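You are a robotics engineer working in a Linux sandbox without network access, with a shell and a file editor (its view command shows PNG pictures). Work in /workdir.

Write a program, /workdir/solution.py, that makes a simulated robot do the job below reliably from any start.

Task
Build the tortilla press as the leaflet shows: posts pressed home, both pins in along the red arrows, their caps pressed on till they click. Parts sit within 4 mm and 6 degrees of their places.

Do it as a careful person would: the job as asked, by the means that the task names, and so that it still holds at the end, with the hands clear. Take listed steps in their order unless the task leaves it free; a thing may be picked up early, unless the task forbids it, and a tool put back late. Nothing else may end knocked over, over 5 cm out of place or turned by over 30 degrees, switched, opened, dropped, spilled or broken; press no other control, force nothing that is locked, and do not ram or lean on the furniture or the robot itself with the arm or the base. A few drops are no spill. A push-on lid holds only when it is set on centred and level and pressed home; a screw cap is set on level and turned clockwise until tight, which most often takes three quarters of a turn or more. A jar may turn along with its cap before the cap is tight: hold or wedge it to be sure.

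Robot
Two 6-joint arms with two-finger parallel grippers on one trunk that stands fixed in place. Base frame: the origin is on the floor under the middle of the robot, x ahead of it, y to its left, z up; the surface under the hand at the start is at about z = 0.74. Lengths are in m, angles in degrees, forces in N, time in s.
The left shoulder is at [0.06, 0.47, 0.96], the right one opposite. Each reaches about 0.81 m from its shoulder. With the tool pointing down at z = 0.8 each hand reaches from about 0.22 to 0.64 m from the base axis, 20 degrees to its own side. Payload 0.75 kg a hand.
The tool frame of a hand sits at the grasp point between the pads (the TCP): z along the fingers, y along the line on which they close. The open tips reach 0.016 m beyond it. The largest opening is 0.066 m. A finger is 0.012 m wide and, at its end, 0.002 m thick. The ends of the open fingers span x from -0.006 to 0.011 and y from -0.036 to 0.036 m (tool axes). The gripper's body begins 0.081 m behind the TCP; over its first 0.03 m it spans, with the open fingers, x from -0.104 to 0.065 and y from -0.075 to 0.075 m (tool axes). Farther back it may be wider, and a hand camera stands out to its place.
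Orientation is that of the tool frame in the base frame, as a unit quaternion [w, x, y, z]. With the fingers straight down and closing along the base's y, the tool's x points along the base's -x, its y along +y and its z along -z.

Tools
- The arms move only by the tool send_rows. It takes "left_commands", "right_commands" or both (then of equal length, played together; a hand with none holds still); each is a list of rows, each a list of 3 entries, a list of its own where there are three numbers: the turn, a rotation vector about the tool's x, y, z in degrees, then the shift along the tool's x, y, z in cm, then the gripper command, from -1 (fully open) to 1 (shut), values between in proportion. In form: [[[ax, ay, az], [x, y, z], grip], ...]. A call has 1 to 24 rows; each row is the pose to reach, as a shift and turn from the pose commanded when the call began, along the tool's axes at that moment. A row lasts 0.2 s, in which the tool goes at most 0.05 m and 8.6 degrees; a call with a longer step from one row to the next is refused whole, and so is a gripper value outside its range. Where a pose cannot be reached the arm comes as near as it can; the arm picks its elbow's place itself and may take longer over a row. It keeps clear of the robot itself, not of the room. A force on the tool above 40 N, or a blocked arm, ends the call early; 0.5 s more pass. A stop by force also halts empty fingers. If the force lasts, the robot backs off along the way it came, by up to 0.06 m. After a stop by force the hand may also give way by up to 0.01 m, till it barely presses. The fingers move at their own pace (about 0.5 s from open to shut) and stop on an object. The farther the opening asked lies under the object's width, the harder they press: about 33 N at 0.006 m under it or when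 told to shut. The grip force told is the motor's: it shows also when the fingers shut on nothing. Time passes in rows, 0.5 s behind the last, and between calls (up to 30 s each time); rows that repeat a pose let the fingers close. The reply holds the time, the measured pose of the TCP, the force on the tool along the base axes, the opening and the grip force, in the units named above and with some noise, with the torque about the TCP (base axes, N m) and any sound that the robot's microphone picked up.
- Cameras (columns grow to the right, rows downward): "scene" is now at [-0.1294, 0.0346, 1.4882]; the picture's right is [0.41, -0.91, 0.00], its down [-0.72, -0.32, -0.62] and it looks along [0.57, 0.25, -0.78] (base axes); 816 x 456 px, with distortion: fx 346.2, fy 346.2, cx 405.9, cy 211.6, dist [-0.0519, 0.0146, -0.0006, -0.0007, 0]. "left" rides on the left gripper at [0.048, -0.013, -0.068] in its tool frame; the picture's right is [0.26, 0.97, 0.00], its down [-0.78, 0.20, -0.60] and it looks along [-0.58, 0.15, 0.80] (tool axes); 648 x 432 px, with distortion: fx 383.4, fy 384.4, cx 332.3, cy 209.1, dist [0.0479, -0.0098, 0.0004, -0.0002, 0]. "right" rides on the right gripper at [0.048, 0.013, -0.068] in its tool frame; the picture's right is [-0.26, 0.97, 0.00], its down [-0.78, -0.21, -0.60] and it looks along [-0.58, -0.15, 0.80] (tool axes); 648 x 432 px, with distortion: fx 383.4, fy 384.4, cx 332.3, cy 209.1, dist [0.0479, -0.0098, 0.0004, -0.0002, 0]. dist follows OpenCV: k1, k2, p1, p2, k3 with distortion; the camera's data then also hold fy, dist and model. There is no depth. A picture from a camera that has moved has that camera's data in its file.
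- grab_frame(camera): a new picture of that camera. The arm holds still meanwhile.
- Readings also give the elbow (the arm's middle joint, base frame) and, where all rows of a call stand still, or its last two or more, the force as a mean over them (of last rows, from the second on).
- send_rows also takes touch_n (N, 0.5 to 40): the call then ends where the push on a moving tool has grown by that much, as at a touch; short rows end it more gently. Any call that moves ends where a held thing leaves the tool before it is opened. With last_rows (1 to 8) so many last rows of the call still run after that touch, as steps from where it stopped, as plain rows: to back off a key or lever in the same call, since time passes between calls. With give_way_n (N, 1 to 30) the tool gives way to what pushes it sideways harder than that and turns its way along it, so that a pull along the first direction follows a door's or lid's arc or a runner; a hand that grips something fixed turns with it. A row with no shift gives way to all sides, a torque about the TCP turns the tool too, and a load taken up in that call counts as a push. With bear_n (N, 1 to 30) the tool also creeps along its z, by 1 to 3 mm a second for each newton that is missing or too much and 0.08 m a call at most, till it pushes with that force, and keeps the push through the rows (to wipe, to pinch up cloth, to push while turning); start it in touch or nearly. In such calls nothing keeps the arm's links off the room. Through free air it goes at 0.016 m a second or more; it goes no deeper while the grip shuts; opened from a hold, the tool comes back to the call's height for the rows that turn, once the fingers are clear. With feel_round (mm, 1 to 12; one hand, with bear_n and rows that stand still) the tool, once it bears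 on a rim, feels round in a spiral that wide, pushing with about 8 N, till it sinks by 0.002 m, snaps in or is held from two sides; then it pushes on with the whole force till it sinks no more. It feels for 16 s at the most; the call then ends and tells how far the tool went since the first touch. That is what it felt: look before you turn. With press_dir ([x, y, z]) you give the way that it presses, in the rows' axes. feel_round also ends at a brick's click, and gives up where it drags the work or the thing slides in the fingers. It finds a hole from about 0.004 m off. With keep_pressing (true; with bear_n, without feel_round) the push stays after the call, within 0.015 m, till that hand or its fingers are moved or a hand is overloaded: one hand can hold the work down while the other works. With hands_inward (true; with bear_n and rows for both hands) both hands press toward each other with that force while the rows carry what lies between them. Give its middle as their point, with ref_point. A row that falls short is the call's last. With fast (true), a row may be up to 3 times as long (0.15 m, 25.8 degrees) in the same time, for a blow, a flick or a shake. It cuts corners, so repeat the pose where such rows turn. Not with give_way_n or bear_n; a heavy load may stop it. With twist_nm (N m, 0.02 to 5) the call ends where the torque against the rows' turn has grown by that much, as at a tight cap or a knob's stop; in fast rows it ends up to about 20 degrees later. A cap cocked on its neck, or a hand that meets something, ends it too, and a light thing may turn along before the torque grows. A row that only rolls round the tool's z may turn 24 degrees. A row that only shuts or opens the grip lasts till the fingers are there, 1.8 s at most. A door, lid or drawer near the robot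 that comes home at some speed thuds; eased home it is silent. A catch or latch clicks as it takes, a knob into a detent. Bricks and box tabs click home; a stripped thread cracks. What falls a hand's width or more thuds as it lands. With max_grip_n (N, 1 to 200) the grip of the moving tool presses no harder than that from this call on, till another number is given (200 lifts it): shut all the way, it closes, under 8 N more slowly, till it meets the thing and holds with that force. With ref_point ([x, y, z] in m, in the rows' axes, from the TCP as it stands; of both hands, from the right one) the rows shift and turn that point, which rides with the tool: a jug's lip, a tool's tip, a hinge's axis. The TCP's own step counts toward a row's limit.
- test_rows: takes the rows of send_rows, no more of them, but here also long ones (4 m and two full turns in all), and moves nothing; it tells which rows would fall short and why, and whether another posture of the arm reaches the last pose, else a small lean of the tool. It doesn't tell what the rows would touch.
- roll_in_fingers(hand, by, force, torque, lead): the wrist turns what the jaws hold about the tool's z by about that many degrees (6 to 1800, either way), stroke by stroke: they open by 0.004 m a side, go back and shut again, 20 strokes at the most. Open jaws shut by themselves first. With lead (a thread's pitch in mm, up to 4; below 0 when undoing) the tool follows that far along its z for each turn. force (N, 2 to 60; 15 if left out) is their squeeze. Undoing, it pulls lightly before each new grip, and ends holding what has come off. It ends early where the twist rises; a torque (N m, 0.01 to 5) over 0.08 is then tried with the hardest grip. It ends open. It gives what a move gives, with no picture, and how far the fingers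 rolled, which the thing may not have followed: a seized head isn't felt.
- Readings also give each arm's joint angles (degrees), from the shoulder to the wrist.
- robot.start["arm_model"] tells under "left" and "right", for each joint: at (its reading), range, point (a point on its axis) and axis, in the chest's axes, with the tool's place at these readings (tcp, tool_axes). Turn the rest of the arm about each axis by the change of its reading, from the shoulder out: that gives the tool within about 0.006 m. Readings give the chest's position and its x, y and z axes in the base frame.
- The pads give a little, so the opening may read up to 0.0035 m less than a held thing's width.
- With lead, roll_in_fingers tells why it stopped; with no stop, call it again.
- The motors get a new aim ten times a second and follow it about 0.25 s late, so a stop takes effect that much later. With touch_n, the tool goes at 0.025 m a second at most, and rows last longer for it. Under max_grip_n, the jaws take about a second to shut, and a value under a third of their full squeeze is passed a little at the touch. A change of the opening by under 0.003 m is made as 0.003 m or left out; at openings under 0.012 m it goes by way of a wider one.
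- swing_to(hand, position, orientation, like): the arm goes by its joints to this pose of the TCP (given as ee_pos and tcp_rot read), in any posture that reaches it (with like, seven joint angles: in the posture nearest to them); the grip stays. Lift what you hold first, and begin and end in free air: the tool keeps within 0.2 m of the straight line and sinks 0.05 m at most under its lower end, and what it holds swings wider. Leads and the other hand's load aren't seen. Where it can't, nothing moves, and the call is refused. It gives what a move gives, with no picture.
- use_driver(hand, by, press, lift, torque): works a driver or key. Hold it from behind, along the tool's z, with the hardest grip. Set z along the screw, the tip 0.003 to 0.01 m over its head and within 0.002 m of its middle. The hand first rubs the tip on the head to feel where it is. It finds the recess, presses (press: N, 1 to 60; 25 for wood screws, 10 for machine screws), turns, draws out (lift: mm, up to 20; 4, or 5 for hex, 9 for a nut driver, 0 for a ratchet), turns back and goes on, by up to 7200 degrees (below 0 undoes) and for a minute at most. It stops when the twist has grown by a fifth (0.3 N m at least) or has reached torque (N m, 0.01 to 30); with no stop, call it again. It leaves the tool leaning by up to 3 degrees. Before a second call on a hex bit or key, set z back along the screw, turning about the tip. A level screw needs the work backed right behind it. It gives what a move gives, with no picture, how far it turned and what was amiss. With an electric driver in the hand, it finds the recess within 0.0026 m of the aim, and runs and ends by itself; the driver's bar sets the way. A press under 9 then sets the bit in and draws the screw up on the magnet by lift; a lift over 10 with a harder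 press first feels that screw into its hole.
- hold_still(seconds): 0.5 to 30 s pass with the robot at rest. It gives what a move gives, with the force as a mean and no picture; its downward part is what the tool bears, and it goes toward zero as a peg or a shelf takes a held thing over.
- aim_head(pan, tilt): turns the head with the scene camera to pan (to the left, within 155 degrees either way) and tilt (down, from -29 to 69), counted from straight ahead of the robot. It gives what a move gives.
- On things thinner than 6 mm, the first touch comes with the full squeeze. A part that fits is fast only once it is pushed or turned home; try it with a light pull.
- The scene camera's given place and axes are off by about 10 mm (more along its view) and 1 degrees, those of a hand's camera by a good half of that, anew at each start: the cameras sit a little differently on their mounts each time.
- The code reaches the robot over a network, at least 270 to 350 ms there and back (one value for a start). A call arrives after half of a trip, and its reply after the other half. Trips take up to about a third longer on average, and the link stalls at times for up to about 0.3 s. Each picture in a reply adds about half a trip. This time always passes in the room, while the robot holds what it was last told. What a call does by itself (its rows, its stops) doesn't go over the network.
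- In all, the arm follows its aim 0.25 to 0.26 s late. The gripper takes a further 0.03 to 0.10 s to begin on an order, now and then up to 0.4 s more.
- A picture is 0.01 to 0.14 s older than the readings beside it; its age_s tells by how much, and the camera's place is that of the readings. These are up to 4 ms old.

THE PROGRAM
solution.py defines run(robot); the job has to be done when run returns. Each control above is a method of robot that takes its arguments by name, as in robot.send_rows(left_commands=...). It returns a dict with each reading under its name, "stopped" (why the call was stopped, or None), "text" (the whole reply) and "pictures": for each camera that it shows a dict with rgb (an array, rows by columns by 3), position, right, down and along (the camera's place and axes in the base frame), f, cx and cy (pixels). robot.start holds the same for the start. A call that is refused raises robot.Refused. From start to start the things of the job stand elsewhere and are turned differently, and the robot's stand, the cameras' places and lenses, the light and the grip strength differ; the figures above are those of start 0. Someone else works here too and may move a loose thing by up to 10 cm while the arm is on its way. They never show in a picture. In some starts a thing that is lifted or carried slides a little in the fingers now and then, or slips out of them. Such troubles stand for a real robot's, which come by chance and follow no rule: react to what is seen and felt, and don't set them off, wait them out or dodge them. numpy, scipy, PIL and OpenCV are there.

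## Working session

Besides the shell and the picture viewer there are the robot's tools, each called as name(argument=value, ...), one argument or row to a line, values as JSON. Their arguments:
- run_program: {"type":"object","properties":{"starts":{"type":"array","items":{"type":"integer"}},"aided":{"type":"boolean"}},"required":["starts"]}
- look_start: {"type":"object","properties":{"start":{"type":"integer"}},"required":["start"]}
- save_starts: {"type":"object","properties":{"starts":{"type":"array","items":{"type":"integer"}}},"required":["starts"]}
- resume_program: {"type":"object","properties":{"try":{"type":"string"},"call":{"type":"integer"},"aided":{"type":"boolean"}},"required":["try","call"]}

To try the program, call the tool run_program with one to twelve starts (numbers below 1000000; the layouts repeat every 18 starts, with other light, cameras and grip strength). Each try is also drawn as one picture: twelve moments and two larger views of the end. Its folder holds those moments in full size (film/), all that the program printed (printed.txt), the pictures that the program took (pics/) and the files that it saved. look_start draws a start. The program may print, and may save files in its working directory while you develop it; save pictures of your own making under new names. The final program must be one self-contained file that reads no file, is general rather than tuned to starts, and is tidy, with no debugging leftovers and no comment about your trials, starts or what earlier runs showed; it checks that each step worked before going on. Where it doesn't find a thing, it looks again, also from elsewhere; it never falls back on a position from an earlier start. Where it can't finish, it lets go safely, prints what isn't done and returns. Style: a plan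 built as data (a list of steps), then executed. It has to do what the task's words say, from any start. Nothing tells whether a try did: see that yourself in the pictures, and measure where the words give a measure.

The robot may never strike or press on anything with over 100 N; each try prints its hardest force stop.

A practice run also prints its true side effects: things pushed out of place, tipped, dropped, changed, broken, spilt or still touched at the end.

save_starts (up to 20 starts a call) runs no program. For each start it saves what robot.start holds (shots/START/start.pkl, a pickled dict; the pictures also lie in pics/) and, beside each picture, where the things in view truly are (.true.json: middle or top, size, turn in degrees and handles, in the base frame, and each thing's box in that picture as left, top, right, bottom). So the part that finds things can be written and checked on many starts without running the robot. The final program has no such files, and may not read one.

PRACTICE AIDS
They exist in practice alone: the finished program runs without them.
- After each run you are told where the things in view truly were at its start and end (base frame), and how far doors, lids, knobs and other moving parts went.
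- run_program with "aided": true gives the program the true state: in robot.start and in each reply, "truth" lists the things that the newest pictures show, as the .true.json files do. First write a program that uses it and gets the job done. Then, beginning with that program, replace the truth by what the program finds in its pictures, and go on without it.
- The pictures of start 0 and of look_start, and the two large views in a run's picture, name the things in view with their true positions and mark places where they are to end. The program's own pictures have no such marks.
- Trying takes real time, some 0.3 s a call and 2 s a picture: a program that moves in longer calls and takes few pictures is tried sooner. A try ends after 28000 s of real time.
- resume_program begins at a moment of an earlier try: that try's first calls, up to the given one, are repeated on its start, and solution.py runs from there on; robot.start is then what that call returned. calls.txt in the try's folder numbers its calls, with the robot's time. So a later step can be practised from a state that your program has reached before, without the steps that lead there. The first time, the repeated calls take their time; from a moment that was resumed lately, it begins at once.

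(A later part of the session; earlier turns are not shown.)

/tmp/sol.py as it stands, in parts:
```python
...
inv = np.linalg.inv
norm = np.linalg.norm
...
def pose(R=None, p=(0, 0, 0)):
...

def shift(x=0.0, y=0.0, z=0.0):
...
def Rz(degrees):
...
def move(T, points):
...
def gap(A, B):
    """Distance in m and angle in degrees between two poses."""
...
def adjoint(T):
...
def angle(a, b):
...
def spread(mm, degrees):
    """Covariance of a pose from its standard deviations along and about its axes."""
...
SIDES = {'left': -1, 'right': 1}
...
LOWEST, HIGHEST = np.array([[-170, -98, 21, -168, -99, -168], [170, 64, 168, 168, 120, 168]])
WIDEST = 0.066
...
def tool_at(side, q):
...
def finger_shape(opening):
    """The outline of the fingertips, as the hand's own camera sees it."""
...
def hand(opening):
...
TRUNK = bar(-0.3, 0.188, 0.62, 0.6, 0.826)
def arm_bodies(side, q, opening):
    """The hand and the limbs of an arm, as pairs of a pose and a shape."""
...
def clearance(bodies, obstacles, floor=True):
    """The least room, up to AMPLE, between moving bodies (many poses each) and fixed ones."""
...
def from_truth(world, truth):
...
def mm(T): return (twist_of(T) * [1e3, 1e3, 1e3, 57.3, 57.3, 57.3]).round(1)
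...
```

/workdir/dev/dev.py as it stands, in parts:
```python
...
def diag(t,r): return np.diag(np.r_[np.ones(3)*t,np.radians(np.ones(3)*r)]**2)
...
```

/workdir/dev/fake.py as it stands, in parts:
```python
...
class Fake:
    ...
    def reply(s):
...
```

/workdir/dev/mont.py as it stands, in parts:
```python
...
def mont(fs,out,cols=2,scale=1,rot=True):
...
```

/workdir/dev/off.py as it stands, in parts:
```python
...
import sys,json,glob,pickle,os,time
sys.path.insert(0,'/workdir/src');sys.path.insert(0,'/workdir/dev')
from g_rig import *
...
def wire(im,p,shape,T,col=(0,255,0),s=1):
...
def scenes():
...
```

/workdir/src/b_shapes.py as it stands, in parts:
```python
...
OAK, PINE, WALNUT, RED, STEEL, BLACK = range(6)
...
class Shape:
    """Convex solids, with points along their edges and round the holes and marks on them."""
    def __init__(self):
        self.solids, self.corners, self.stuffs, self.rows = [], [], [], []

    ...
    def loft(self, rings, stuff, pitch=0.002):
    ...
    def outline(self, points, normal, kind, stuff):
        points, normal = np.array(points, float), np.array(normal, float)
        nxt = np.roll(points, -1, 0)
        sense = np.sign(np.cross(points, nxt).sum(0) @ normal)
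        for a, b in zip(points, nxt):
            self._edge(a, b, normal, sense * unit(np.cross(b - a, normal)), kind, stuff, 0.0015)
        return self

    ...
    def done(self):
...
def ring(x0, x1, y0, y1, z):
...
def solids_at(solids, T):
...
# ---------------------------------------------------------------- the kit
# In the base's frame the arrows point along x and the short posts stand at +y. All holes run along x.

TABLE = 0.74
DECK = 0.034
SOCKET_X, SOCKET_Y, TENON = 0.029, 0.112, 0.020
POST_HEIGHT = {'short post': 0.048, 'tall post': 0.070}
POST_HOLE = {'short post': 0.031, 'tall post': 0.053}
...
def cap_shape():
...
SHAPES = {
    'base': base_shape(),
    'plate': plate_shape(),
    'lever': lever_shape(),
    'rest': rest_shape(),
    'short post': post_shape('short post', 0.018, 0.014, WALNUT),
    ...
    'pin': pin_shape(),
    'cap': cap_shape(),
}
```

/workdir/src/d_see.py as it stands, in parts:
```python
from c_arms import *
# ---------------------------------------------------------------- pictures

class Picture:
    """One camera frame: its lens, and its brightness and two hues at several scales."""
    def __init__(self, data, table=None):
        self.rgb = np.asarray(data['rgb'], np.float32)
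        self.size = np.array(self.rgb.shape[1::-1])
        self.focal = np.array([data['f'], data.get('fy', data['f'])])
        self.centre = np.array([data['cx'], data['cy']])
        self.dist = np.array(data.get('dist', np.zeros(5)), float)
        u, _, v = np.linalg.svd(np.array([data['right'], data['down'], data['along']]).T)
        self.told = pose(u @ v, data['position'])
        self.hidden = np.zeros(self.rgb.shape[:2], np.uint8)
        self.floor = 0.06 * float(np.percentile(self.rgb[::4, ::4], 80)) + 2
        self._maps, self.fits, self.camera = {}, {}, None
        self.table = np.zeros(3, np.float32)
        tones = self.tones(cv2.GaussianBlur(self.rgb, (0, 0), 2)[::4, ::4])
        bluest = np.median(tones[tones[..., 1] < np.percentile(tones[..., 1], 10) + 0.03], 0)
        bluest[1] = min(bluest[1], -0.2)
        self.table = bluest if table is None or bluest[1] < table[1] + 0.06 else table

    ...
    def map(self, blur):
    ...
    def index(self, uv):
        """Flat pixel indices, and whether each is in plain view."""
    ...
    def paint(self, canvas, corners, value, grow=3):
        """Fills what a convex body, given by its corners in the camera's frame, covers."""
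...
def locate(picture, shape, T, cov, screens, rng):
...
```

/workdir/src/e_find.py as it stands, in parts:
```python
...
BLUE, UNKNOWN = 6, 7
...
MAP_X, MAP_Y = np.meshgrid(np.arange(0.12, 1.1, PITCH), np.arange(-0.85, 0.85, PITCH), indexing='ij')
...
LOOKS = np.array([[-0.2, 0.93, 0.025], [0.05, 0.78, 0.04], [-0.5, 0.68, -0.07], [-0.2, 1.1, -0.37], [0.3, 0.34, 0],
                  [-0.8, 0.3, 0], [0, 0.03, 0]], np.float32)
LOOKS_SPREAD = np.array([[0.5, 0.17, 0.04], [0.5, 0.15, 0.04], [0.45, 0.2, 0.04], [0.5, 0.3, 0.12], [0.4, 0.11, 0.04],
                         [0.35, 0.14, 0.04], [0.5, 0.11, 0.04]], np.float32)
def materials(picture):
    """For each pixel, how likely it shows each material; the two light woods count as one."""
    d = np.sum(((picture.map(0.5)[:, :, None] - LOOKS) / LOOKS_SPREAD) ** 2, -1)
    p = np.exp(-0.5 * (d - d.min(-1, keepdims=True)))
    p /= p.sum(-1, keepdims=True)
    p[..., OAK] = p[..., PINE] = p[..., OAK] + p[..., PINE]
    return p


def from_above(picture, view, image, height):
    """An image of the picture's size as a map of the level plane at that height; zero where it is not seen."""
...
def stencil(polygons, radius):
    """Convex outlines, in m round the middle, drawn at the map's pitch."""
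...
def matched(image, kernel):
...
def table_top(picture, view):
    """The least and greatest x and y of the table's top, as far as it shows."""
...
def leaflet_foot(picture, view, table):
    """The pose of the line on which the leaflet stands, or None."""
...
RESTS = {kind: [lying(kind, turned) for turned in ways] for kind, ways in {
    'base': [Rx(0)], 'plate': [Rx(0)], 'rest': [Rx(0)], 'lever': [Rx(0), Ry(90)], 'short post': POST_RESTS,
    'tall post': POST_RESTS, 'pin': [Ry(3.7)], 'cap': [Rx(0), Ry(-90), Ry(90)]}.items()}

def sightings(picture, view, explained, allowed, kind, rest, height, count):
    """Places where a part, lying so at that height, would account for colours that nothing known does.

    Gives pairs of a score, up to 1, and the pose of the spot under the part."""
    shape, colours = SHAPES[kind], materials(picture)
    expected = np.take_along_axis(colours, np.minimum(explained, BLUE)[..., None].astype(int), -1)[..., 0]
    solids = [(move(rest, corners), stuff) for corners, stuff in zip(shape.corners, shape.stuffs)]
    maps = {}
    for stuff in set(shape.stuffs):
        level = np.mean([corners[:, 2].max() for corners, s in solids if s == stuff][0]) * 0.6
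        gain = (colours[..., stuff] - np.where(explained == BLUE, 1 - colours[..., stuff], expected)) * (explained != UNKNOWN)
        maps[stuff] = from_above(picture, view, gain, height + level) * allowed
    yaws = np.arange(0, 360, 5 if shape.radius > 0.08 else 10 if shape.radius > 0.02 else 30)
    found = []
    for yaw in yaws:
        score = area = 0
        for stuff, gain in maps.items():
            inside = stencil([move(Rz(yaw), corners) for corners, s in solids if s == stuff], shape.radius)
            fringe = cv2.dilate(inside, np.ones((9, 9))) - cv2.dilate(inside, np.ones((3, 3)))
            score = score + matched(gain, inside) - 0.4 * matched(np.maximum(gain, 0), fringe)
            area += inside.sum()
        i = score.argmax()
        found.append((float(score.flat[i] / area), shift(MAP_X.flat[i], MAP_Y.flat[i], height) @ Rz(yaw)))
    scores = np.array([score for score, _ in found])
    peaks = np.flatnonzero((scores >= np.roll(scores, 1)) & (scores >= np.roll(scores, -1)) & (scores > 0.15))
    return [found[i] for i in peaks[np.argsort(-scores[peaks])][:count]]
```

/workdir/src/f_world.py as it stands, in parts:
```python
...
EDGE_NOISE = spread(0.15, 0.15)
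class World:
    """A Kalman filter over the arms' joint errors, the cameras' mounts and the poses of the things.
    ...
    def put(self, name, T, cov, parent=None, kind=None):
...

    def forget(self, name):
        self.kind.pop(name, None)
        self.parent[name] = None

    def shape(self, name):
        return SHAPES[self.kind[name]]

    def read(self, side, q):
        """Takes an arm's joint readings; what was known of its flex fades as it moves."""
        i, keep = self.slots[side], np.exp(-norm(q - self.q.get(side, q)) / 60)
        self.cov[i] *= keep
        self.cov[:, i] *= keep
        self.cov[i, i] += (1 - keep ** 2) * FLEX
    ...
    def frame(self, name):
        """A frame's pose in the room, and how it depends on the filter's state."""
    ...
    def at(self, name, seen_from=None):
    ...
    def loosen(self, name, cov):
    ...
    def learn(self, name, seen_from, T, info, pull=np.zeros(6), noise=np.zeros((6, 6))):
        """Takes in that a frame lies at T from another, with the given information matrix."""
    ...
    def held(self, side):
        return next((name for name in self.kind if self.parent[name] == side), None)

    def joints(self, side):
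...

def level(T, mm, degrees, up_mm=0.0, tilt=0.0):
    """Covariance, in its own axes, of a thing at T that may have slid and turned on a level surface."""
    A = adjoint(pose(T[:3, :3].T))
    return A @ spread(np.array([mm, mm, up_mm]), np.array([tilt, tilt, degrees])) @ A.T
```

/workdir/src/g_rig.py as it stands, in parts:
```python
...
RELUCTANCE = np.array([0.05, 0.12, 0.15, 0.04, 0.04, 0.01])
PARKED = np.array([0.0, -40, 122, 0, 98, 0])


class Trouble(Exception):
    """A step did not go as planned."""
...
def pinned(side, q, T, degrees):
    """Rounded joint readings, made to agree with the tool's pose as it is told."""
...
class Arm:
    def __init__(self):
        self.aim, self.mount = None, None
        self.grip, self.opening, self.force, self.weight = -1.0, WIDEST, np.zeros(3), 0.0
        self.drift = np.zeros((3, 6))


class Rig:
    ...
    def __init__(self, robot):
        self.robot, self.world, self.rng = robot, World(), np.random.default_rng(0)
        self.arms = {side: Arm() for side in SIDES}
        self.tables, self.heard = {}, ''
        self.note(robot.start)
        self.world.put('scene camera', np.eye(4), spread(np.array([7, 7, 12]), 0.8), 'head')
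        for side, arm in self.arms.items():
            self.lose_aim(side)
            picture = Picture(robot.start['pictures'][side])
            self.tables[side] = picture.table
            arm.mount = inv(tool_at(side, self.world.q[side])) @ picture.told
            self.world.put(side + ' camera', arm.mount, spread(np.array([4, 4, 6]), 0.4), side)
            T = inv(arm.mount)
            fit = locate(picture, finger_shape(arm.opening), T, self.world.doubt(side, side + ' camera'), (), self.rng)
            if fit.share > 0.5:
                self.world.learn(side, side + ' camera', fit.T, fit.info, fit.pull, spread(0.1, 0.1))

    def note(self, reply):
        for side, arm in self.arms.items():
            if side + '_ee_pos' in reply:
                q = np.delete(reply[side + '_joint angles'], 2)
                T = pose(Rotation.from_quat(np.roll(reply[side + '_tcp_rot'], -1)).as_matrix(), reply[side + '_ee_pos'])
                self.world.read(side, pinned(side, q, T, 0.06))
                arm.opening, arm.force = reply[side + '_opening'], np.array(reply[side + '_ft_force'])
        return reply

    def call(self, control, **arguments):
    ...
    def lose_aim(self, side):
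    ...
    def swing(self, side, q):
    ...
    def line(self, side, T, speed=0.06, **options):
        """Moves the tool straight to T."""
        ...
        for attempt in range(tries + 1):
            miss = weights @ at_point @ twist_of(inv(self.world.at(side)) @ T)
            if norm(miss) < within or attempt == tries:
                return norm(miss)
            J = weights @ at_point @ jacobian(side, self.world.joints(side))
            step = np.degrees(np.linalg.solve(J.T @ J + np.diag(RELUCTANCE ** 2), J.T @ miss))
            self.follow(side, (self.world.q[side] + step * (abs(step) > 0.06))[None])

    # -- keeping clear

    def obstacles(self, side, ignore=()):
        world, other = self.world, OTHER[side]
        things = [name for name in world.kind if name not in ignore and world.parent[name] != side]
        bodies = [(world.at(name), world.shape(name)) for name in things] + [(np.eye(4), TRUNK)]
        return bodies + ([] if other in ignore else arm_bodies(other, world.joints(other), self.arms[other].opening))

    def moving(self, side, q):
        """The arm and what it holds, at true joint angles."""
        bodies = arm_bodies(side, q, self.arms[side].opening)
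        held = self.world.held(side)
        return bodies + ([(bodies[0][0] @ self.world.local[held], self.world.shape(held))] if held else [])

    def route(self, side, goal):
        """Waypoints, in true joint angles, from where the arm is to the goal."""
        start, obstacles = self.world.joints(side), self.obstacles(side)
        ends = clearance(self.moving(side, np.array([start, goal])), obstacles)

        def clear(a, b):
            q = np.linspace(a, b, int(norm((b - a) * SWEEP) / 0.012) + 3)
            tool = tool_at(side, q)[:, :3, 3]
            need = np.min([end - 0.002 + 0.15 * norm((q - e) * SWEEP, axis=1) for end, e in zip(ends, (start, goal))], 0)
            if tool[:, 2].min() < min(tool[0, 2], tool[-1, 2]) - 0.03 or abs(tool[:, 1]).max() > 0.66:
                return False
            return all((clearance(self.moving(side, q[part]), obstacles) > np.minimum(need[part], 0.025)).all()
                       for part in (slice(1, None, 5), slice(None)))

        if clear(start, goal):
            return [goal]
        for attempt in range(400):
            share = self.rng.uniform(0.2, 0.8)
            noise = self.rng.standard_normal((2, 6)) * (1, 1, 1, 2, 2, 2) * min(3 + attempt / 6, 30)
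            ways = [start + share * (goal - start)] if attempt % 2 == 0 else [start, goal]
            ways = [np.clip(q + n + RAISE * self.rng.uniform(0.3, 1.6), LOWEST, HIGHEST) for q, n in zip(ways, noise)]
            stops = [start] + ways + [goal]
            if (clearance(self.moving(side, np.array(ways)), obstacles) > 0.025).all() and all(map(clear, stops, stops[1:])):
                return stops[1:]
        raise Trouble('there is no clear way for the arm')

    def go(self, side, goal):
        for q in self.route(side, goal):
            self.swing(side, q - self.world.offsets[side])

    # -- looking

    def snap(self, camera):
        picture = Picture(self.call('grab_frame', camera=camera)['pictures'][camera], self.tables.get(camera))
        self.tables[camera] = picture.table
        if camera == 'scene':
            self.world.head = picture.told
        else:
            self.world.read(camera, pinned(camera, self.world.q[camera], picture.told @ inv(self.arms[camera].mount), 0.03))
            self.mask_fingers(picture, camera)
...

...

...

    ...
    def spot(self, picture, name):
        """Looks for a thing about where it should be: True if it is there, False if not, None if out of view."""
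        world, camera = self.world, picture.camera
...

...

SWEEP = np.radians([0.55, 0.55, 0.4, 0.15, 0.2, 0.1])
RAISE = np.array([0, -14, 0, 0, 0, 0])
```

```bash
cd /workdir && python3 - <<'E'
s=open('src/b_shapes.py').read()
s=s.replace("self.solids, self.corners, self.stuffs, self.rows = [], [], [], []","self.solids, self.corners, self.stuffs, self.marks, self.rows = [], [], [], [], []")
s=s.replace("        sense = np.sign(np.cross(points, nxt).sum(0) @ normal)\n","        sense = np.sign(np.cross(points, nxt).sum(0) @ normal)\n        self.marks.append(points)\n")
s=s.replace('''    'cap': cap_shape(),
}
''','''    'cap': cap_shape(),
}
ON_REST = {f'{kind} {i + 1}': (kind, shift(x, y, 0.0163)) for kind, x in (('pin', -0.068), ('cap', 0.058))
           for i, y in enumerate((-0.024, 0.024))}
''')
open('src/b_shapes.py','w').write(s)

s=open('src/e_find.py').read()
s=s[:s.index("def sightings")]+'''def coloured_solids(kind, rest):
    """Corners and material of the solids that a part shows; the rest is known by what lies on it."""
    bodies = [(kind, rest)] + [(other, rest @ T) for other, T in ON_REST.values() if kind == 'rest']
    return [(move(T, corners), stuff) for k, T in bodies for corners, stuff in zip(SHAPES[k].corners, SHAPES[k].stuffs)]


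def sightings(picture, view, explained, allowed, kind, rest, height):
    """Places where a part, lying so at that height, would account for colours that nothing known does.

    Gives pairs of a score, up to 1, and the part's pose."""
    colours, radius, solids = materials(picture), SHAPES[kind].radius, coloured_solids(kind, rest)
    expected = np.take_along_axis(colours, np.minimum(explained, BLUE)[..., None].astype(int), -1)[..., 0]
    crop = np.ix_(allowed.any(1), allowed.any(0))
    x, y, maps = MAP_X[crop], MAP_Y[crop], {}
    for stuff in dict.fromkeys(stuff for _, stuff in solids):
        level = 0.6 * next(corners[:, 2].max() for corners, s in solids if s == stuff)
        gain = (colours[..., stuff] - np.where(explained == BLUE, 1 - colours[..., stuff], expected)) * (explained != UNKNOWN)
        maps[stuff] = (from_above(picture, view, gain, height + level) * allowed)[crop]
    yaws = np.arange(0, 360, 5 if radius > 0.08 else 10 if radius > 0.02 else 30)
    scores = np.zeros((len(yaws),) + x.shape, np.float32)
    for score, yaw in zip(scores, yaws):
        covered = 0
        for stuff in list(maps)[::-1]:
            inside = stencil([move(Rz(yaw), corners) for corners, s in solids if s == stuff], radius)
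            fringe = cv2.dilate(inside, np.ones((9, 9))) - cv2.dilate(inside, np.ones((3, 3)))
            score += matched(maps[stuff], inside * (1 - covered)) - 0.4 * matched(np.maximum(maps[stuff], 0), fringe)
            covered = np.maximum(covered, inside)
        score /= covered.sum()
    found, best = [], scores.max(0)
    least = max(0.15, 0.6 * best.max())
    for _ in range(3):
        distance = np.hypot(x - x.flat[best.argmax()], y - y.flat[best.argmax()])
        near = np.flatnonzero(distance < 0.006 + 0.25 * radius)
        local = scores.reshape(len(yaws), -1)[:, near]
        top, where = local.max(1), near[local.argmax(1)]
        peaks = np.flatnonzero((top >= np.roll(top, 1)) & (top >= np.roll(top, -1)) & (top > max(least, top.max() - 0.2)))
        found += [(float(top[i]), shift(x.flat[where[i]], y.flat[where[i]], height) @ Rz(yaws[i]) @ rest)
                  for i in (peaks[np.argsort(-top[peaks])][:4] if kind != 'cap' or not len(peaks) else range(len(yaws)))]
        best = np.where(distance < 0.012 + 0.5 * radius, -1, best)
        if best.max() < least:
            break
    return found
'''
s=s.replace('''    d = np.sum(((picture.map(0.5)[:, :, None] - LOOKS) / LOOKS_SPREAD) ** 2, -1)
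    p = np.exp(-0.5 * (d - d.min(-1, keepdims=True)))
    p /= p.sum(-1, keepdims=True)
    p[..., OAK] = p[..., PINE] = p[..., OAK] + p[..., PINE]
    return p
''','''    if picture.colours is None:
        d = np.sum(((picture.map(0.5)[:, :, None] - LOOKS) / LOOKS_SPREAD) ** 2, -1)
        p = np.exp(-0.5 * (d - d.min(-1, keepdims=True)))
        picture.colours = p = p / p.sum(-1, keepdims=True)
        p[..., OAK] = p[..., PINE] = p[..., OAK] + p[..., PINE]
    return picture.colours
''')
open('src/e_find.py','w').write(s)
s=open('src/d_see.py').read()
s=s.replace("self._maps, self.fits, self.camera = {}, {}, None","self._maps, self.fits, self.camera, self.colours = {}, {}, None, None")
open('src/d_see.py','w').write(s)

s=open('src/f_world.py').read()
s=s.replace('''    def forget(self, name):
        self.kind.pop(name, None)
        self.parent[name] = None
''','''    def forget(self, name):
        self.kind.pop(name, None)

    def riders(self, name):
        return [other for other in self.kind if self.parent[other] == name]

    def reframe(self, name, S):
        """Describes a symmetric thing by another of its equivalent frames."""
        F = np.eye(len(self.cov))
        F[self.slots[name], self.slots[name]] = adjoint(inv(S))
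        self.cov, self.local[name] = F @ self.cov @ F.T, self.local[name] @ S
''')
s=s.replace('''        return next((name for name in self.kind if self.parent[name] == side), None)
''','''        return next(iter(self.riders(side)), None)
''')
s=s.replace('''def level(T, mm, degrees, up_mm=0.0, tilt=0.0):
    """Covariance, in its own axes, of a thing at T that may have slid and turned on a level surface."""
    A = adjoint(pose(T[:3, :3].T))
''','''def level(T, mm, degrees, up_mm=0.0, tilt=0.0, pivot=(0, 0, 0)):
    """Covariance, in its own axes, of a thing at T that may have slid and turned on a level surface."""
    A = adjoint(pose(T[:3, :3].T, pivot))
''')
open('src/f_world.py','w').write(s)

s=open('src/g_rig.py').read()
s=s[:s.index("    # -- keeping clear")]+'''    # -- keeping clear

    def bodies(self, ignore=()):
        """All that is known to stand in the room, as pairs of a pose and a shape."""
        world = self.world
        bodies = [(world.at(name), world.shape(name)) for name in world.kind
                  if name not in ignore and world.parent[name] not in set(ignore) & set(SIDES)]
        for side, arm in self.arms.items():
            if side not in ignore:
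                bodies += arm_bodies(side, world.joints(side), arm.opening)
        return bodies + self.fixtures

    def moving(self, side, q):
        """The arm and what it holds, at true joint angles."""
        bodies = arm_bodies(side, q, self.arms[side].opening)
        held = self.world.held(side)
        return bodies + ([(bodies[0][0] @ self.world.local[held], self.world.shape(held))] if held else [])

    def route(self, side, goal):
        """Waypoints, in true joint angles, from where the arm is to the goal."""
        start, obstacles, held = self.world.joints(side), self.bodies([side]), self.world.held(side)
        ends = clearance(self.moving(side, np.array([start, goal])), obstacles)
        if ends[1] < 0.004:
            raise Trouble('there is no room for the arm where it should go')
        heavy = held and self.world.kind[held] == 'plate'

        def clear(a, b):
            q = np.linspace(a, b, int(norm((b - a) * SWEEP) / 0.012) + 3)
            tool = tool_at(side, q)
            need = np.min([end - 0.002 + 0.15 * norm((q - e) * SWEEP, axis=1) for end, e in zip(ends, (start, goal))], 0)
            if tool[:, 2, 3].min() < min(tool[0, 2, 3], tool[-1, 2, 3]) - 0.03:
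                return False
            if heavy and angle((tool @ self.world.local[held])[:, :3, 2], Z).max() > 35:
                return False
            return all((clearance(self.moving(side, q[part]), obstacles) > np.minimum(need[part], 0.025)).all()
                       for part in (slice(1, None, 5), slice(None)))

        if clear(start, goal):
            return [goal]
        for attempt in range(400):
            share = self.rng.uniform(0.2, 0.8)
            noise = self.rng.standard_normal((2, 6)) * (1, 1, 1, 2, 2, 2) * min(1 + attempt / 6, 30)
            ways = [start + share * (goal - start)] if attempt % 2 == 0 else [start, goal]
            lift = RAISE * self.rng.uniform(0.3, min(0.6 + attempt / 15, 2))
            ways = [np.clip(q + n + lift, LOWEST + 5, HIGHEST - 5) for q, n in zip(ways, noise)]
            stops = [start] + ways + [goal]
            if (clearance(self.moving(side, np.array(ways)), obstacles) > 0.025).all() and all(map(clear, stops, stops[1:])):
                return stops[1:]
        raise Trouble('there is no clear way for the arm')

    def go(self, side, goal):
        for q in self.route(side, goal):
            self.swing(side, q - self.world.offsets[side])

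    def park(self, *sides):
        """Takes empty hands out of the way."""
        for side in sides or SIDES:
            if not self.world.held(side) and abs(self.world.joints(side) - PARKED).max() > 8:
                self.go(side, PARKED)
'''
s=s.replace("PARKED = np.array([0.0, -40, 122, 0, 98, 0])\n","""SWEEP = np.radians([0.55, 0.55, 0.4, 0.15, 0.2, 0.1])
RAISE = np.array([0, -14, 0, 0, 0, 0])
PARKED = np.array([0.0, -40, 122, 0, 98, 0])
""")
old=s[s.index("        self.robot, self.world, self.rng = robot"):s.index("    def note(self")]
s=s.replace(old,'''        self.robot, self.world, self.rng = robot, World(), np.random.default_rng(0)
        self.arms = {side: Arm() for side in SIDES}
        self.fixtures, self.heard = [(np.eye(4), TRUNK)], []
        self.note(robot.start)
        for side in SIDES:
            self.lose_aim(side)

''')
s=s.replace('''                arm.opening, arm.force = reply[side + '_opening'], np.array(reply[side + '_ft_force'])
''','''                arm.opening = reply[side + '_opening']
        self.heard += [line for line in reply.get('text', '').splitlines() if line.startswith('heard')]
''')
s=s.replace("self.grip, self.opening, self.force, self.weight = -1.0, WIDEST, np.zeros(3), 0.0","self.grip, self.opening, self.weight = -1.0, WIDEST, 0.0")
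open('src/g_rig.py','w').write(s)
E
grep -rh -i "heard" runs/006*/log.txt runs/006*/printed.txt | head; python3 - <<'E'
import pickle,glob
for f in glob.glob('/workdir/runs/006*/log.pkl'):
    for n,k,r,t in pickle.load(open(f,'rb')):
        if isinstance(r,dict) and 'heard' in r.get('text',''): print(r.keys()); print(r['text']); break
E
cat > src/h_look.py <<'E'
from g_rig import *

# ---------------------------------------------------------------- looking

KIT = {'base': 'base', 'plate': 'plate', 'lever': 'lever', 'rest': 'rest',
       **{name: kind for name, (kind, _) in ON_REST.items()},
       **{f'{kind} {i}': kind for kind in ('tall post', 'short post') for i in (1, 2)}}
LEAFLET = Shape().loft([ring(x, 0.2, -0.215, 0.215, z) for x, z in ((-0.012, 0), (0.115, 0.275))], STEEL, 0.03).done()
PAD = np.array([0.0047, 0, 0.009])


def in_fingers(T, mm, degrees):
    """Covariance, in its own axes, of a thing at T in the tool's frame that may have slid between the pads."""
    A = adjoint(inv(T) @ pose(None, PAD))
    return A @ spread(mm * np.array([1, 0.15, 1]), degrees * np.array([0.2, 1, 0.2])) @ A.T


class Looker(Rig):
    """Keeps track of where things are."""

    def __init__(self, robot):
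        super().__init__(robot)
        self.tables, self.table = {}, None
        for side, arm in self.arms.items():
            picture = Picture(robot.start['pictures'][side])
            self.tables[side], arm.mount = picture.table, inv(tool_at(side, self.world.q[side])) @ picture.told
        self.start_afresh()

    def start_afresh(self):
        """Forgets all but where the hand cameras sit, which the fingertips in their first pictures tell."""
        readings, self.world = self.world.q, World()
        world = self.world
        world.q = readings
        world.put('scene camera', np.eye(4), spread(np.array([7, 7, 12]), 0.8), 'head')
        for side, arm in self.arms.items():
            camera = side + ' camera'
            world.put(camera, arm.mount, spread(np.array([4, 4, 6]), 0.4), side)
            fit = locate(Picture(self.robot.start['pictures'][side]), finger_shape(self.robot.start[side + '_opening']),
                         inv(arm.mount), world.doubt(side, camera), (), self.rng)
            if fit.share > 0.5:
                world.learn(side, camera, fit.T, fit.info, fit.pull, spread(0.1, 0.1))

    def snap(self, camera):
        picture = Picture(self.call('grab_frame', camera=camera)['pictures'][camera], self.tables.get(camera))
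        self.tables[camera], picture.camera = picture.table, camera + ' camera'
        if camera == 'scene':
            self.world.head = picture.told
        else:
            self.world.read(camera, pinned(camera, self.world.q[camera], picture.told @ inv(self.arms[camera].mount), 0.03))
            self.mask_fingers(picture, camera)
        return picture

    def mask_fingers(self, picture, side):
        for corners in hand(self.arms[side].opening).corners[:6]:
            picture.paint(picture.hidden, move(self.world.at(side, side + ' camera'), corners), 1)
        return picture

    def in_view(self, camera, but):
        """All that could stand in a camera's way, in its frame."""
        view, own = inv(self.world.at(camera)), camera.split()[0]
        bodies = self.bodies([*but, own])
        held = self.world.held(own)
        if held and held not in but:
            bodies.append((self.world.at(held), self.world.shape(held)))
        return [(view @ T, shape) for T, shape in bodies]

    def screens(self, camera, but):
        return [solid for T, shape in self.in_view(camera, [but]) for solid in solids_at(shape.solids, T)]

    def may_have_moved(self, name):
        """How far a thing may have got since it was last seen, short of being taken away."""
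        world = self.world
        if world.parent[name] in SIDES:
            return in_fingers(world.local[name], 6, 12)
        return level(world.at(name), 6, 4, 1, 1, world.shape(name).middle)

    def spot(self, picture, name):
        """Looks for a thing about where it should be: True if it is there, False if not, None if out of view."""
        world, camera, shape = self.world, picture.camera, self.world.shape(name)
        T, cov, screens = world.at(name, camera), world.doubt(name, camera) + spread(0.4, 0.3), self.screens(camera, name)
        fit = picture.fits[name] = locate(picture, shape, T, cov, screens, self.rng)
        if fit.seen < 14:
            return None
        if (fit.share < 0.8 or fit.surprise > 15) and name not in self.fast():
            moved = self.may_have_moved(name)
            other = locate(picture, shape, T, cov + moved, screens, self.rng)
            if other.merit > fit.merit + 3 and other.share > 0.62 and other.seen > 24 and other.surprise < 40:
                fit = picture.fits[name] = other
                world.loosen(name, moved)
        if fit.share < 0.55 or fit.surprise > 40:
            return False
        world.learn(name, camera, fit.T, fit.info, fit.pull, EDGE_NOISE)
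        return True

    def fast(self):
        """The posts that stand in their sockets."""
        return [name for name in self.world.riders('base') if 'post' in name]

    def look(self, camera, *names):
        picture = self.snap(camera)
        return {name: self.spot(picture, name) for name in names}

    # -- finding

    def explained(self, picture, but):
        """The material that each pixel should show, going by all that is known."""
        canvas = np.full(picture.hidden.shape, BLUE, np.uint8)
        for T, shape in sorted(self.in_view(picture.camera, but), key=lambda body: -norm(move(body[0], body[1].middle))):
            for corners, stuff in zip(shape.corners, shape.stuffs):
                picture.paint(canvas, move(T, corners), stuff if shape in SHAPES.values() else UNKNOWN, 2)
            for corners in shape.marks:
                picture.paint(canvas, move(T, corners), UNKNOWN, 1)
        return np.where(picture.hidden > 0, UNKNOWN, canvas)

    def surfaces(self, thorough):
        """Where a part may lie, as pairs of a height and a mask on the map."""
        (x0, y0), (x1, y1) = self.table
        surfaces = [(TABLE, (MAP_X > x0 - 0.08) & (MAP_X < x1) & (MAP_Y > y0) & (MAP_Y < y1))]
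        for name, top in (('base', DECK), ('plate', 0.02), ('rest', 0.004)):
            if thorough and name in self.world.kind:
                T, size = self.world.at(name), self.world.shape(name).corners[0].max(0)
                on = move(inv(T), np.stack([MAP_X, MAP_Y, 0 * MAP_X], -1))
                surfaces.append((T[2, 3] + top, (abs(on[..., :2]) < size[:2] + 0.03).all(-1)))
        return [surface for surface in surfaces if surface[1].any()]

    def find(self, picture, name, thorough=False):
        """Searches a whole picture for a part, lying the usual way on the table or, if thorough, in any way."""
        world, camera, kind = self.world, picture.camera, KIT[name]
        shape, view, riders = SHAPES[kind], inv(world.at(camera)), world.riders(name)
        before = world.at(name) if name in world.slots else None
        explained, doubt = self.explained(picture, [name, *riders]), np.sqrt(np.diag(world.doubt(camera)))
        small = thorough and shape.radius < 0.1 or kind == 'lever'
        seen = [sighting for height, allowed in self.surfaces(thorough and small) for rest in RESTS[kind][:None if thorough else 1]
                for sighting in sightings(picture, view, explained, allowed, kind, rest, height)]
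        if thorough and 'rest' in world.kind:
            seen += [(0.7, world.at('rest') @ T) for other, T in ON_REST.values() if other == kind
                     and all(gap(world.at(n), world.at('rest') @ T)[0] > 0.01 for n in world.kind if n != name)]
        fixed = [solid for T, body in self.in_view(camera, [name, *riders]) for solid in solids_at(body.solids, T)]
        best, best_merit = None, -np.inf
        for score, T in sorted(seen, key=lambda sighting: -sighting[0])[:24]:
            cov = level(T, 5, 5 if shape.radius > 0.02 else 12, 1 + 1000 * doubt[2], 0.5 + np.degrees(doubt[3]) + 3 * thorough, shape.middle)
            screens = fixed + [solid for rider in riders for solid in solids_at(world.shape(rider).solids, view @ T @ world.local[rider])]
            fit = locate(picture, shape, view @ T, cov, screens, self.rng)
            merit = fit.merit + score * min(fit.seen, 150) * 0.6
            if before is not None and shape.radius > 0.1:
                merit -= gap(before, T)[1] / 10
            if fit.share > 0.6 and fit.seen > min(600 * shape.radius, 24) and merit > best_merit:
                best, best_merit = (fit, T, cov), merit
        if best:
            fit, T, cov = best
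            world.put(name, T, level(T, 30, 20, 0.5 + 1.5 * thorough, 0.2 + 3 * thorough, shape.middle), None, kind)
            world.learn(name, camera, fit.T, fit.info + inv(4 * cov), fit.pull, EDGE_NOISE)
            picture.fits[name] = fit
        return bool(best)

    def map_room(self, picture):
        view = inv(self.world.at('scene camera'))
        self.table = (_, y0), (x1, y1) = table_top(picture, view)
        foot = leaflet_foot(picture, view, self.table)
        walls = [(0, x1, y1 + 0.01, y1 + 0.2), (0, x1, y0 - 0.2, y0 - 0.01), (x1, x1 + 0.2, y0, y1)]
        self.fixtures = [(np.eye(4), TRUNK)] + [(foot, LEAFLET)] * (foot is not None)
        self.fixtures += [(np.eye(4), Shape().loft([ring(*wall, z) for z in (TABLE, 1.4)], BLACK, 0.2).done()) for wall in walls]

    def find_kit(self, picture):
        """Searches the scene picture for all parts that aren't known yet."""
        for name in KIT:
            if name in self.world.kind:
                continue
            if name in ON_REST:
                if 'rest' in self.world.kind:
                    self.world.put(name, ON_REST[name][1], spread(np.array([2, 0.5, 0.4]), 0.5), 'rest', KIT[name])
            else:
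                self.find(picture, name)
E
cat > /tmp/t.py <<'E'
import sys;sys.path.insert(0,'/workdir/dev');sys.path.insert(0,'/workdir/src')
from off import *
from h_look import *
ims=[]
for n,d,p,tr in scenes():
    if len(sys.argv)>1 and str(n) not in sys.argv: continue
    L=Looker.__new__(Looker);w=L.world=World();L.rng=np.random.default_rng(0);L.arms={s:Arm() for s in SIDES};w.q={s:PARKED for s in SIDES};w.head=p.told;p.camera='scene camera'
    w.put('scene camera',np.eye(4),spread(np.array([7,7,12]),.8),'head');t0=time.time()
    L.map_room(p);L.find_kit(p);t=World();from_truth(t,tr);out=[]
    for k in KIT:
        if k not in w.kind: out.append(k+' MISSING');continue
        e=[(gap(w.at(k,'base')@S,t.at(o,'base'))) for o in t.kind if t.kind[o]==KIT[k] for S in [np.eye(4)]]
        e=min(e or [(9,9)])
        if e[0]>.008 or e[1]>6: out.append(f'{k} {e[0]*1e3:.0f}mm {e[1]:.0f}deg')
    print(n,round(time.time()-t0,1),L.table.ravel().round(2),mm(L.fixtures[1][0])[[0,1,5]],mm(inv(t.at('base'))@w.at('base')),out,'min share',round(min(f.share for f in p.fits.values()),2),flush=True)
    im=cv2.resize(p.rgb[:,:,::-1].astype(np.uint8),None,fx=2,fy=2)
    for k in w.kind: wire(im,p,w.shape(k),w.at(k,'scene camera'),s=2)
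    wire(im,p,LEAFLET,inv(w.at('scene camera'))@L.fixtures[1][0],(0,0,255),2)
    ims.append(im[150:700,350:1250])
mont(ims[:6],'/tmp/m1.png',2)
E
python3 /tmp/t.py
```

```text
#57 TEXT heard: snap
dict_keys(['stopped', 'text', 'time', 'left_ee_pos', 'left_tcp_rot', 'left_ft_force', 'left_ft_torque', 'left_opening', 'left_finger_force', 'left_joint angles', 'left_elbow', 'right_ee_pos', 'right_tcp_rot', 'right_ft_force', 'right_ft_torque', 'right_opening', 'right_finger_force', 'right_joint angles', 'right_elbow', "right joints allow a turn about the tool's z of", 'chest position', 'chest axes', 'head pan, tilt', 'heard', 'truth', 'pictures'])
time: 97.1
left_ee_pos: [0.3152, 0.1641, 0.8561]
left_tcp_rot: [-0.19, -0.142, 0.817, -0.526]
left_ft_force: [-0.9, 1.0, 1.5]
left_ft_torque: [-0.01, 0.02, -0.04]
left_opening: 0.0659
left_finger_force: 0.1
left_joint angles: [23.3, 26.2, 0.0, 128.8, 92.2, 64.5, -33.3]
left_elbow: [0.231, 0.397, 1.203]
right_ee_pos: [0.3314, 0.0607, 0.8319]
right_tcp_rot: [-0.348, 0.643, 0.587, 0.347]
right_ft_force: [-0.1, -0.8, 9.8]
right_ft_torque: [0.2, 0.35, 0.23]
right_opening: 0.0312
right_finger_force: 33.8
right_joint angles: [53.8, 39.9, 0.0, 96.2, 108.1, 29.9, 53.0]
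right_elbow: [0.2009, -0.278, 1.1521]
right joints allow a turn about the tool's z of: [120.0, -220.0]
chest position: [-0.0002, -0.0001, 0.96]
chest axes: [[1.0, 0.0, 0.0002], [0.0, 1.0, 0.0001], [-0.0002, -0.0001, 1.0]]
head pan, tilt: [8.6, 47.2]
heard: snap
18 8.6 [ 0.21 -0.59  0.87  0.67] [645. 137.   9.] [11.8 18.8 -0.  -0.  -0.   1.4] [] min share 0.85
19 7.7 [ 0.24 -0.65  0.86  0.62] [609.  95.   0.] [-4.   1.3  0.1 -0.   0.   0. ] [] min share 0.87
20 8.4 [ 0.22 -0.59  0.86  0.67] [627. -40.  -3.] [-9.8  1.4  0.   0.   0.  -0.7] ['rest MISSING', 'pin 1 MISSING', 'pin 2 MISSING', 'cap 1 MISSING', 'cap 2 MISSING', 'tall post 2 190mm 45deg'] min share 0.63
21 7.9 [ 0.21 -0.66  0.83  0.6 ] [606.   2.   0.] [ 8.2 26.9  0.2 -0.1  0.   0.6] ['short post 2 MISSING'] min share 0.86
22 8.3 [ 0.22 -0.73  0.91  0.55] [ 630. -109.    3.] [ 3.2 -5.3  0.1 -0.   0.   0.7] [] min share 0.83
23 8.3 [ 0.23 -0.58  0.91  0.7 ] [639. 128.  -6.] [ 1.1 -4.9 -0.   0.1  0.  -0.3] ['rest 9000mm 9deg'] min share 0.84
24 8.2 [ 0.24 -0.62  0.91  0.66] [717. -70.   0.] [-8.3 -2.1 -0.   0.1  0.  -0.7] [] min share 0.86
25 8.1 [ 0.25 -0.66  0.98  0.63] [ 732. -148.    3.] [-3.2  2.7  0.   0.   0.   0.2] ['rest 9000mm 9deg'] min share 0.79
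26 8.2 [ 0.3  -0.72  1.01  0.55] [780. -13.   3.] [ 1.6  3.4  0.   0.   0.  -0.4] ['tall post 2 24mm 60deg'] min share 0.81
27 8.3 [ 0.25 -0.65  1.    0.63] [738. -37.  -6.] [22.7 -4.3 -0.  -0.  -0.   1.6] [] min share 0.88
28 8.0 [ 0.32 -0.68  1.06  0.59] [810. -91.  -6.] [-0.6 22.3 -0.   0.1 -0.   0.2] [] min share 0.8
29 8.8 [ 0.3  -0.62  1.04  0.68] [798. -55.   0.] [-12.   -0.8  -0.    0.    0.    0.4] ['rest 9000mm 9deg'] min share 0.87
30 8.2 [ 0.23 -0.61  0.92  0.66] [660.  95.   0.] [-1.9 -4.1  0.1  0.   0.  -0.3] ['rest 9000mm 9deg'] min share 0.89
31 8.3 [ 0.24 -0.66  0.94  0.64] [ 702. -148.    6.] [-14.3  -6.8  -0.    0.    0.    0.4] [] min share 0.82
32 8.2 [ 0.24 -0.56  0.86  0.71] [654. -55.   0.] [-10.9  -1.4  -0.    0.    0.   -0.1] [] min share 0.82
33 8.7 [ 0.24 -0.54  0.94  0.7 ] [678. 113.  -3.] [ 8.1 -6.5  0.  -0.  -0.   0.1] ['rest MISSING', 'pin 1 MISSING', 'pin 2 MISSING', 'cap 1 MISSING', 'cap 2 MISSING', 'tall post 2 238mm 61deg'] min share 0.63
34 9.1 [ 0.24 -0.47  0.93  0.82] [672. 209.  12.] [25.6  2.  -0.1 -0.  -0.   1.2] ['rest 9000mm 9deg'] min share 0.91
35 8.5 [ 0.25 -0.73  0.98  0.54] [726.  14.  -3.] [ 1.6  2.   0.   0.   0.  -0.1] ['short post 2 MISSING'] min share 0.84
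```

```bash
cd /workdir && ls src && cat > /tmp/t2.py <<'E'
import sys;sys.path.insert(0,'/workdir/dev');sys.path.insert(0,'/workdir/src')
from off import *
import h_look
from h_look import *
_l=h_look.locate
def loc(p,shape,T,cov,scr,rng):
    f=_l(p,shape,T,cov,scr,rng);k=[k for k,v in SHAPES.items() if v is shape][0]
    if k in WANT: W=p.told@f.T;print('  ',k,W[:3,3].round(3),np.degrees(np.arctan2(W[1,1],W[0,1])).round(),'seen',round(f.seen),'share',round(f.share,2),'merit',round(f.merit,1))
    return f
h_look.locate=loc
_s=h_look.sightings
def sg(*a):
    r=_s(*a)
    if a[4] in WANT: print(a[4],[(round(s,2),T[:2,3].round(3).tolist()) for s,T in r])
    return r
h_look.sightings=sg
ims=[]
for n,d,p,tr in scenes():
    if n not in (20,33,35,26): continue
    WANT={20:['rest'],33:['rest'],35:['short post'],26:['tall post']}[n];print(n)
    L=Looker.__new__(Looker);w=L.world=World();L.rng=np.random.default_rng(0);L.arms={s:Arm() for s in SIDES};w.q={s:PARKED for s in SIDES};w.head=p.told;p.camera='scene camera'
    w.put('scene camera',np.eye(4),spread(np.array([7,7,12]),.8),'head');t0=time.time()
    L.map_room(p);L.find_kit(p)
    im=cv2.resize(p.rgb[:,:,::-1].astype(np.uint8),None,fx=3,fy=3,interpolation=cv2.INTER_CUBIC)
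    for k in w.kind: wire(im,p,w.shape(k),w.at(k,'scene camera'),s=3)
    ims.append(im[380:950,1100:2000])
mont(ims,'/tmp/m1.png',2)
E
python3 /tmp/t2.py
```

```text
a_geo.py
b_shapes.py
c_arms.py
d_see.py
e_find.py
f_world.py
g_rig.py
h_look.py
20
rest []
26
tall post [(0.89, [0.627, -0.251]), (0.87, [0.609, -0.3]), (0.69, [0.362, -0.216]), (0.65, [0.403, -0.248])]
   tall post [ 0.627 -0.255  0.743] 165.0 seen 39 share 0.97 merit 12.9
   tall post [ 0.612 -0.303  0.743] -21.0 seen 39 share 0.8 merit 9.4
   tall post [ 0.365 -0.221  0.744] -129.0 seen 41 share 0.93 merit 13.0
   tall post [ 0.404 -0.254  0.743] 48.0 seen 42 share 0.69 merit 7.1
tall post [(0.69, [0.362, -0.216]), (0.65, [0.403, -0.248])]
   tall post [ 0.365 -0.221  0.744] -129.0 seen 41 share 0.93 merit 13.1
   tall post [ 0.404 -0.254  0.744] 48.0 seen 42 share 0.68 merit 7.0
33
rest []
35
short post [(0.78, [0.516, -0.356]), (0.74, [0.489, -0.339]), (0.63, [0.631, -0.155]), (0.58, [0.659, -0.159])]
   short post [ 0.524 -0.363  0.742] 59.0 seen 25 share 0.98 merit 8.5
   short post [ 0.497 -0.347  0.743] -120.0 seen 25 share 0.71 merit 4.7
   short post [ 0.636 -0.163  0.737] -98.0 seen 21 share 0.92 merit 6.4
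   short post [ 0.664 -0.167  0.738] 80.0 seen 23 share 0.76 merit 4.9
short post [(0.63, [0.631, -0.155]), (0.58, [0.659, -0.159])]
   short post [ 0.636 -0.163  0.737] -98.0 seen 21 share 0.92 merit 6.4
   short post [ 0.664 -0.167  0.738] 80.0 seen 23 share 0.76 merit 4.9
```

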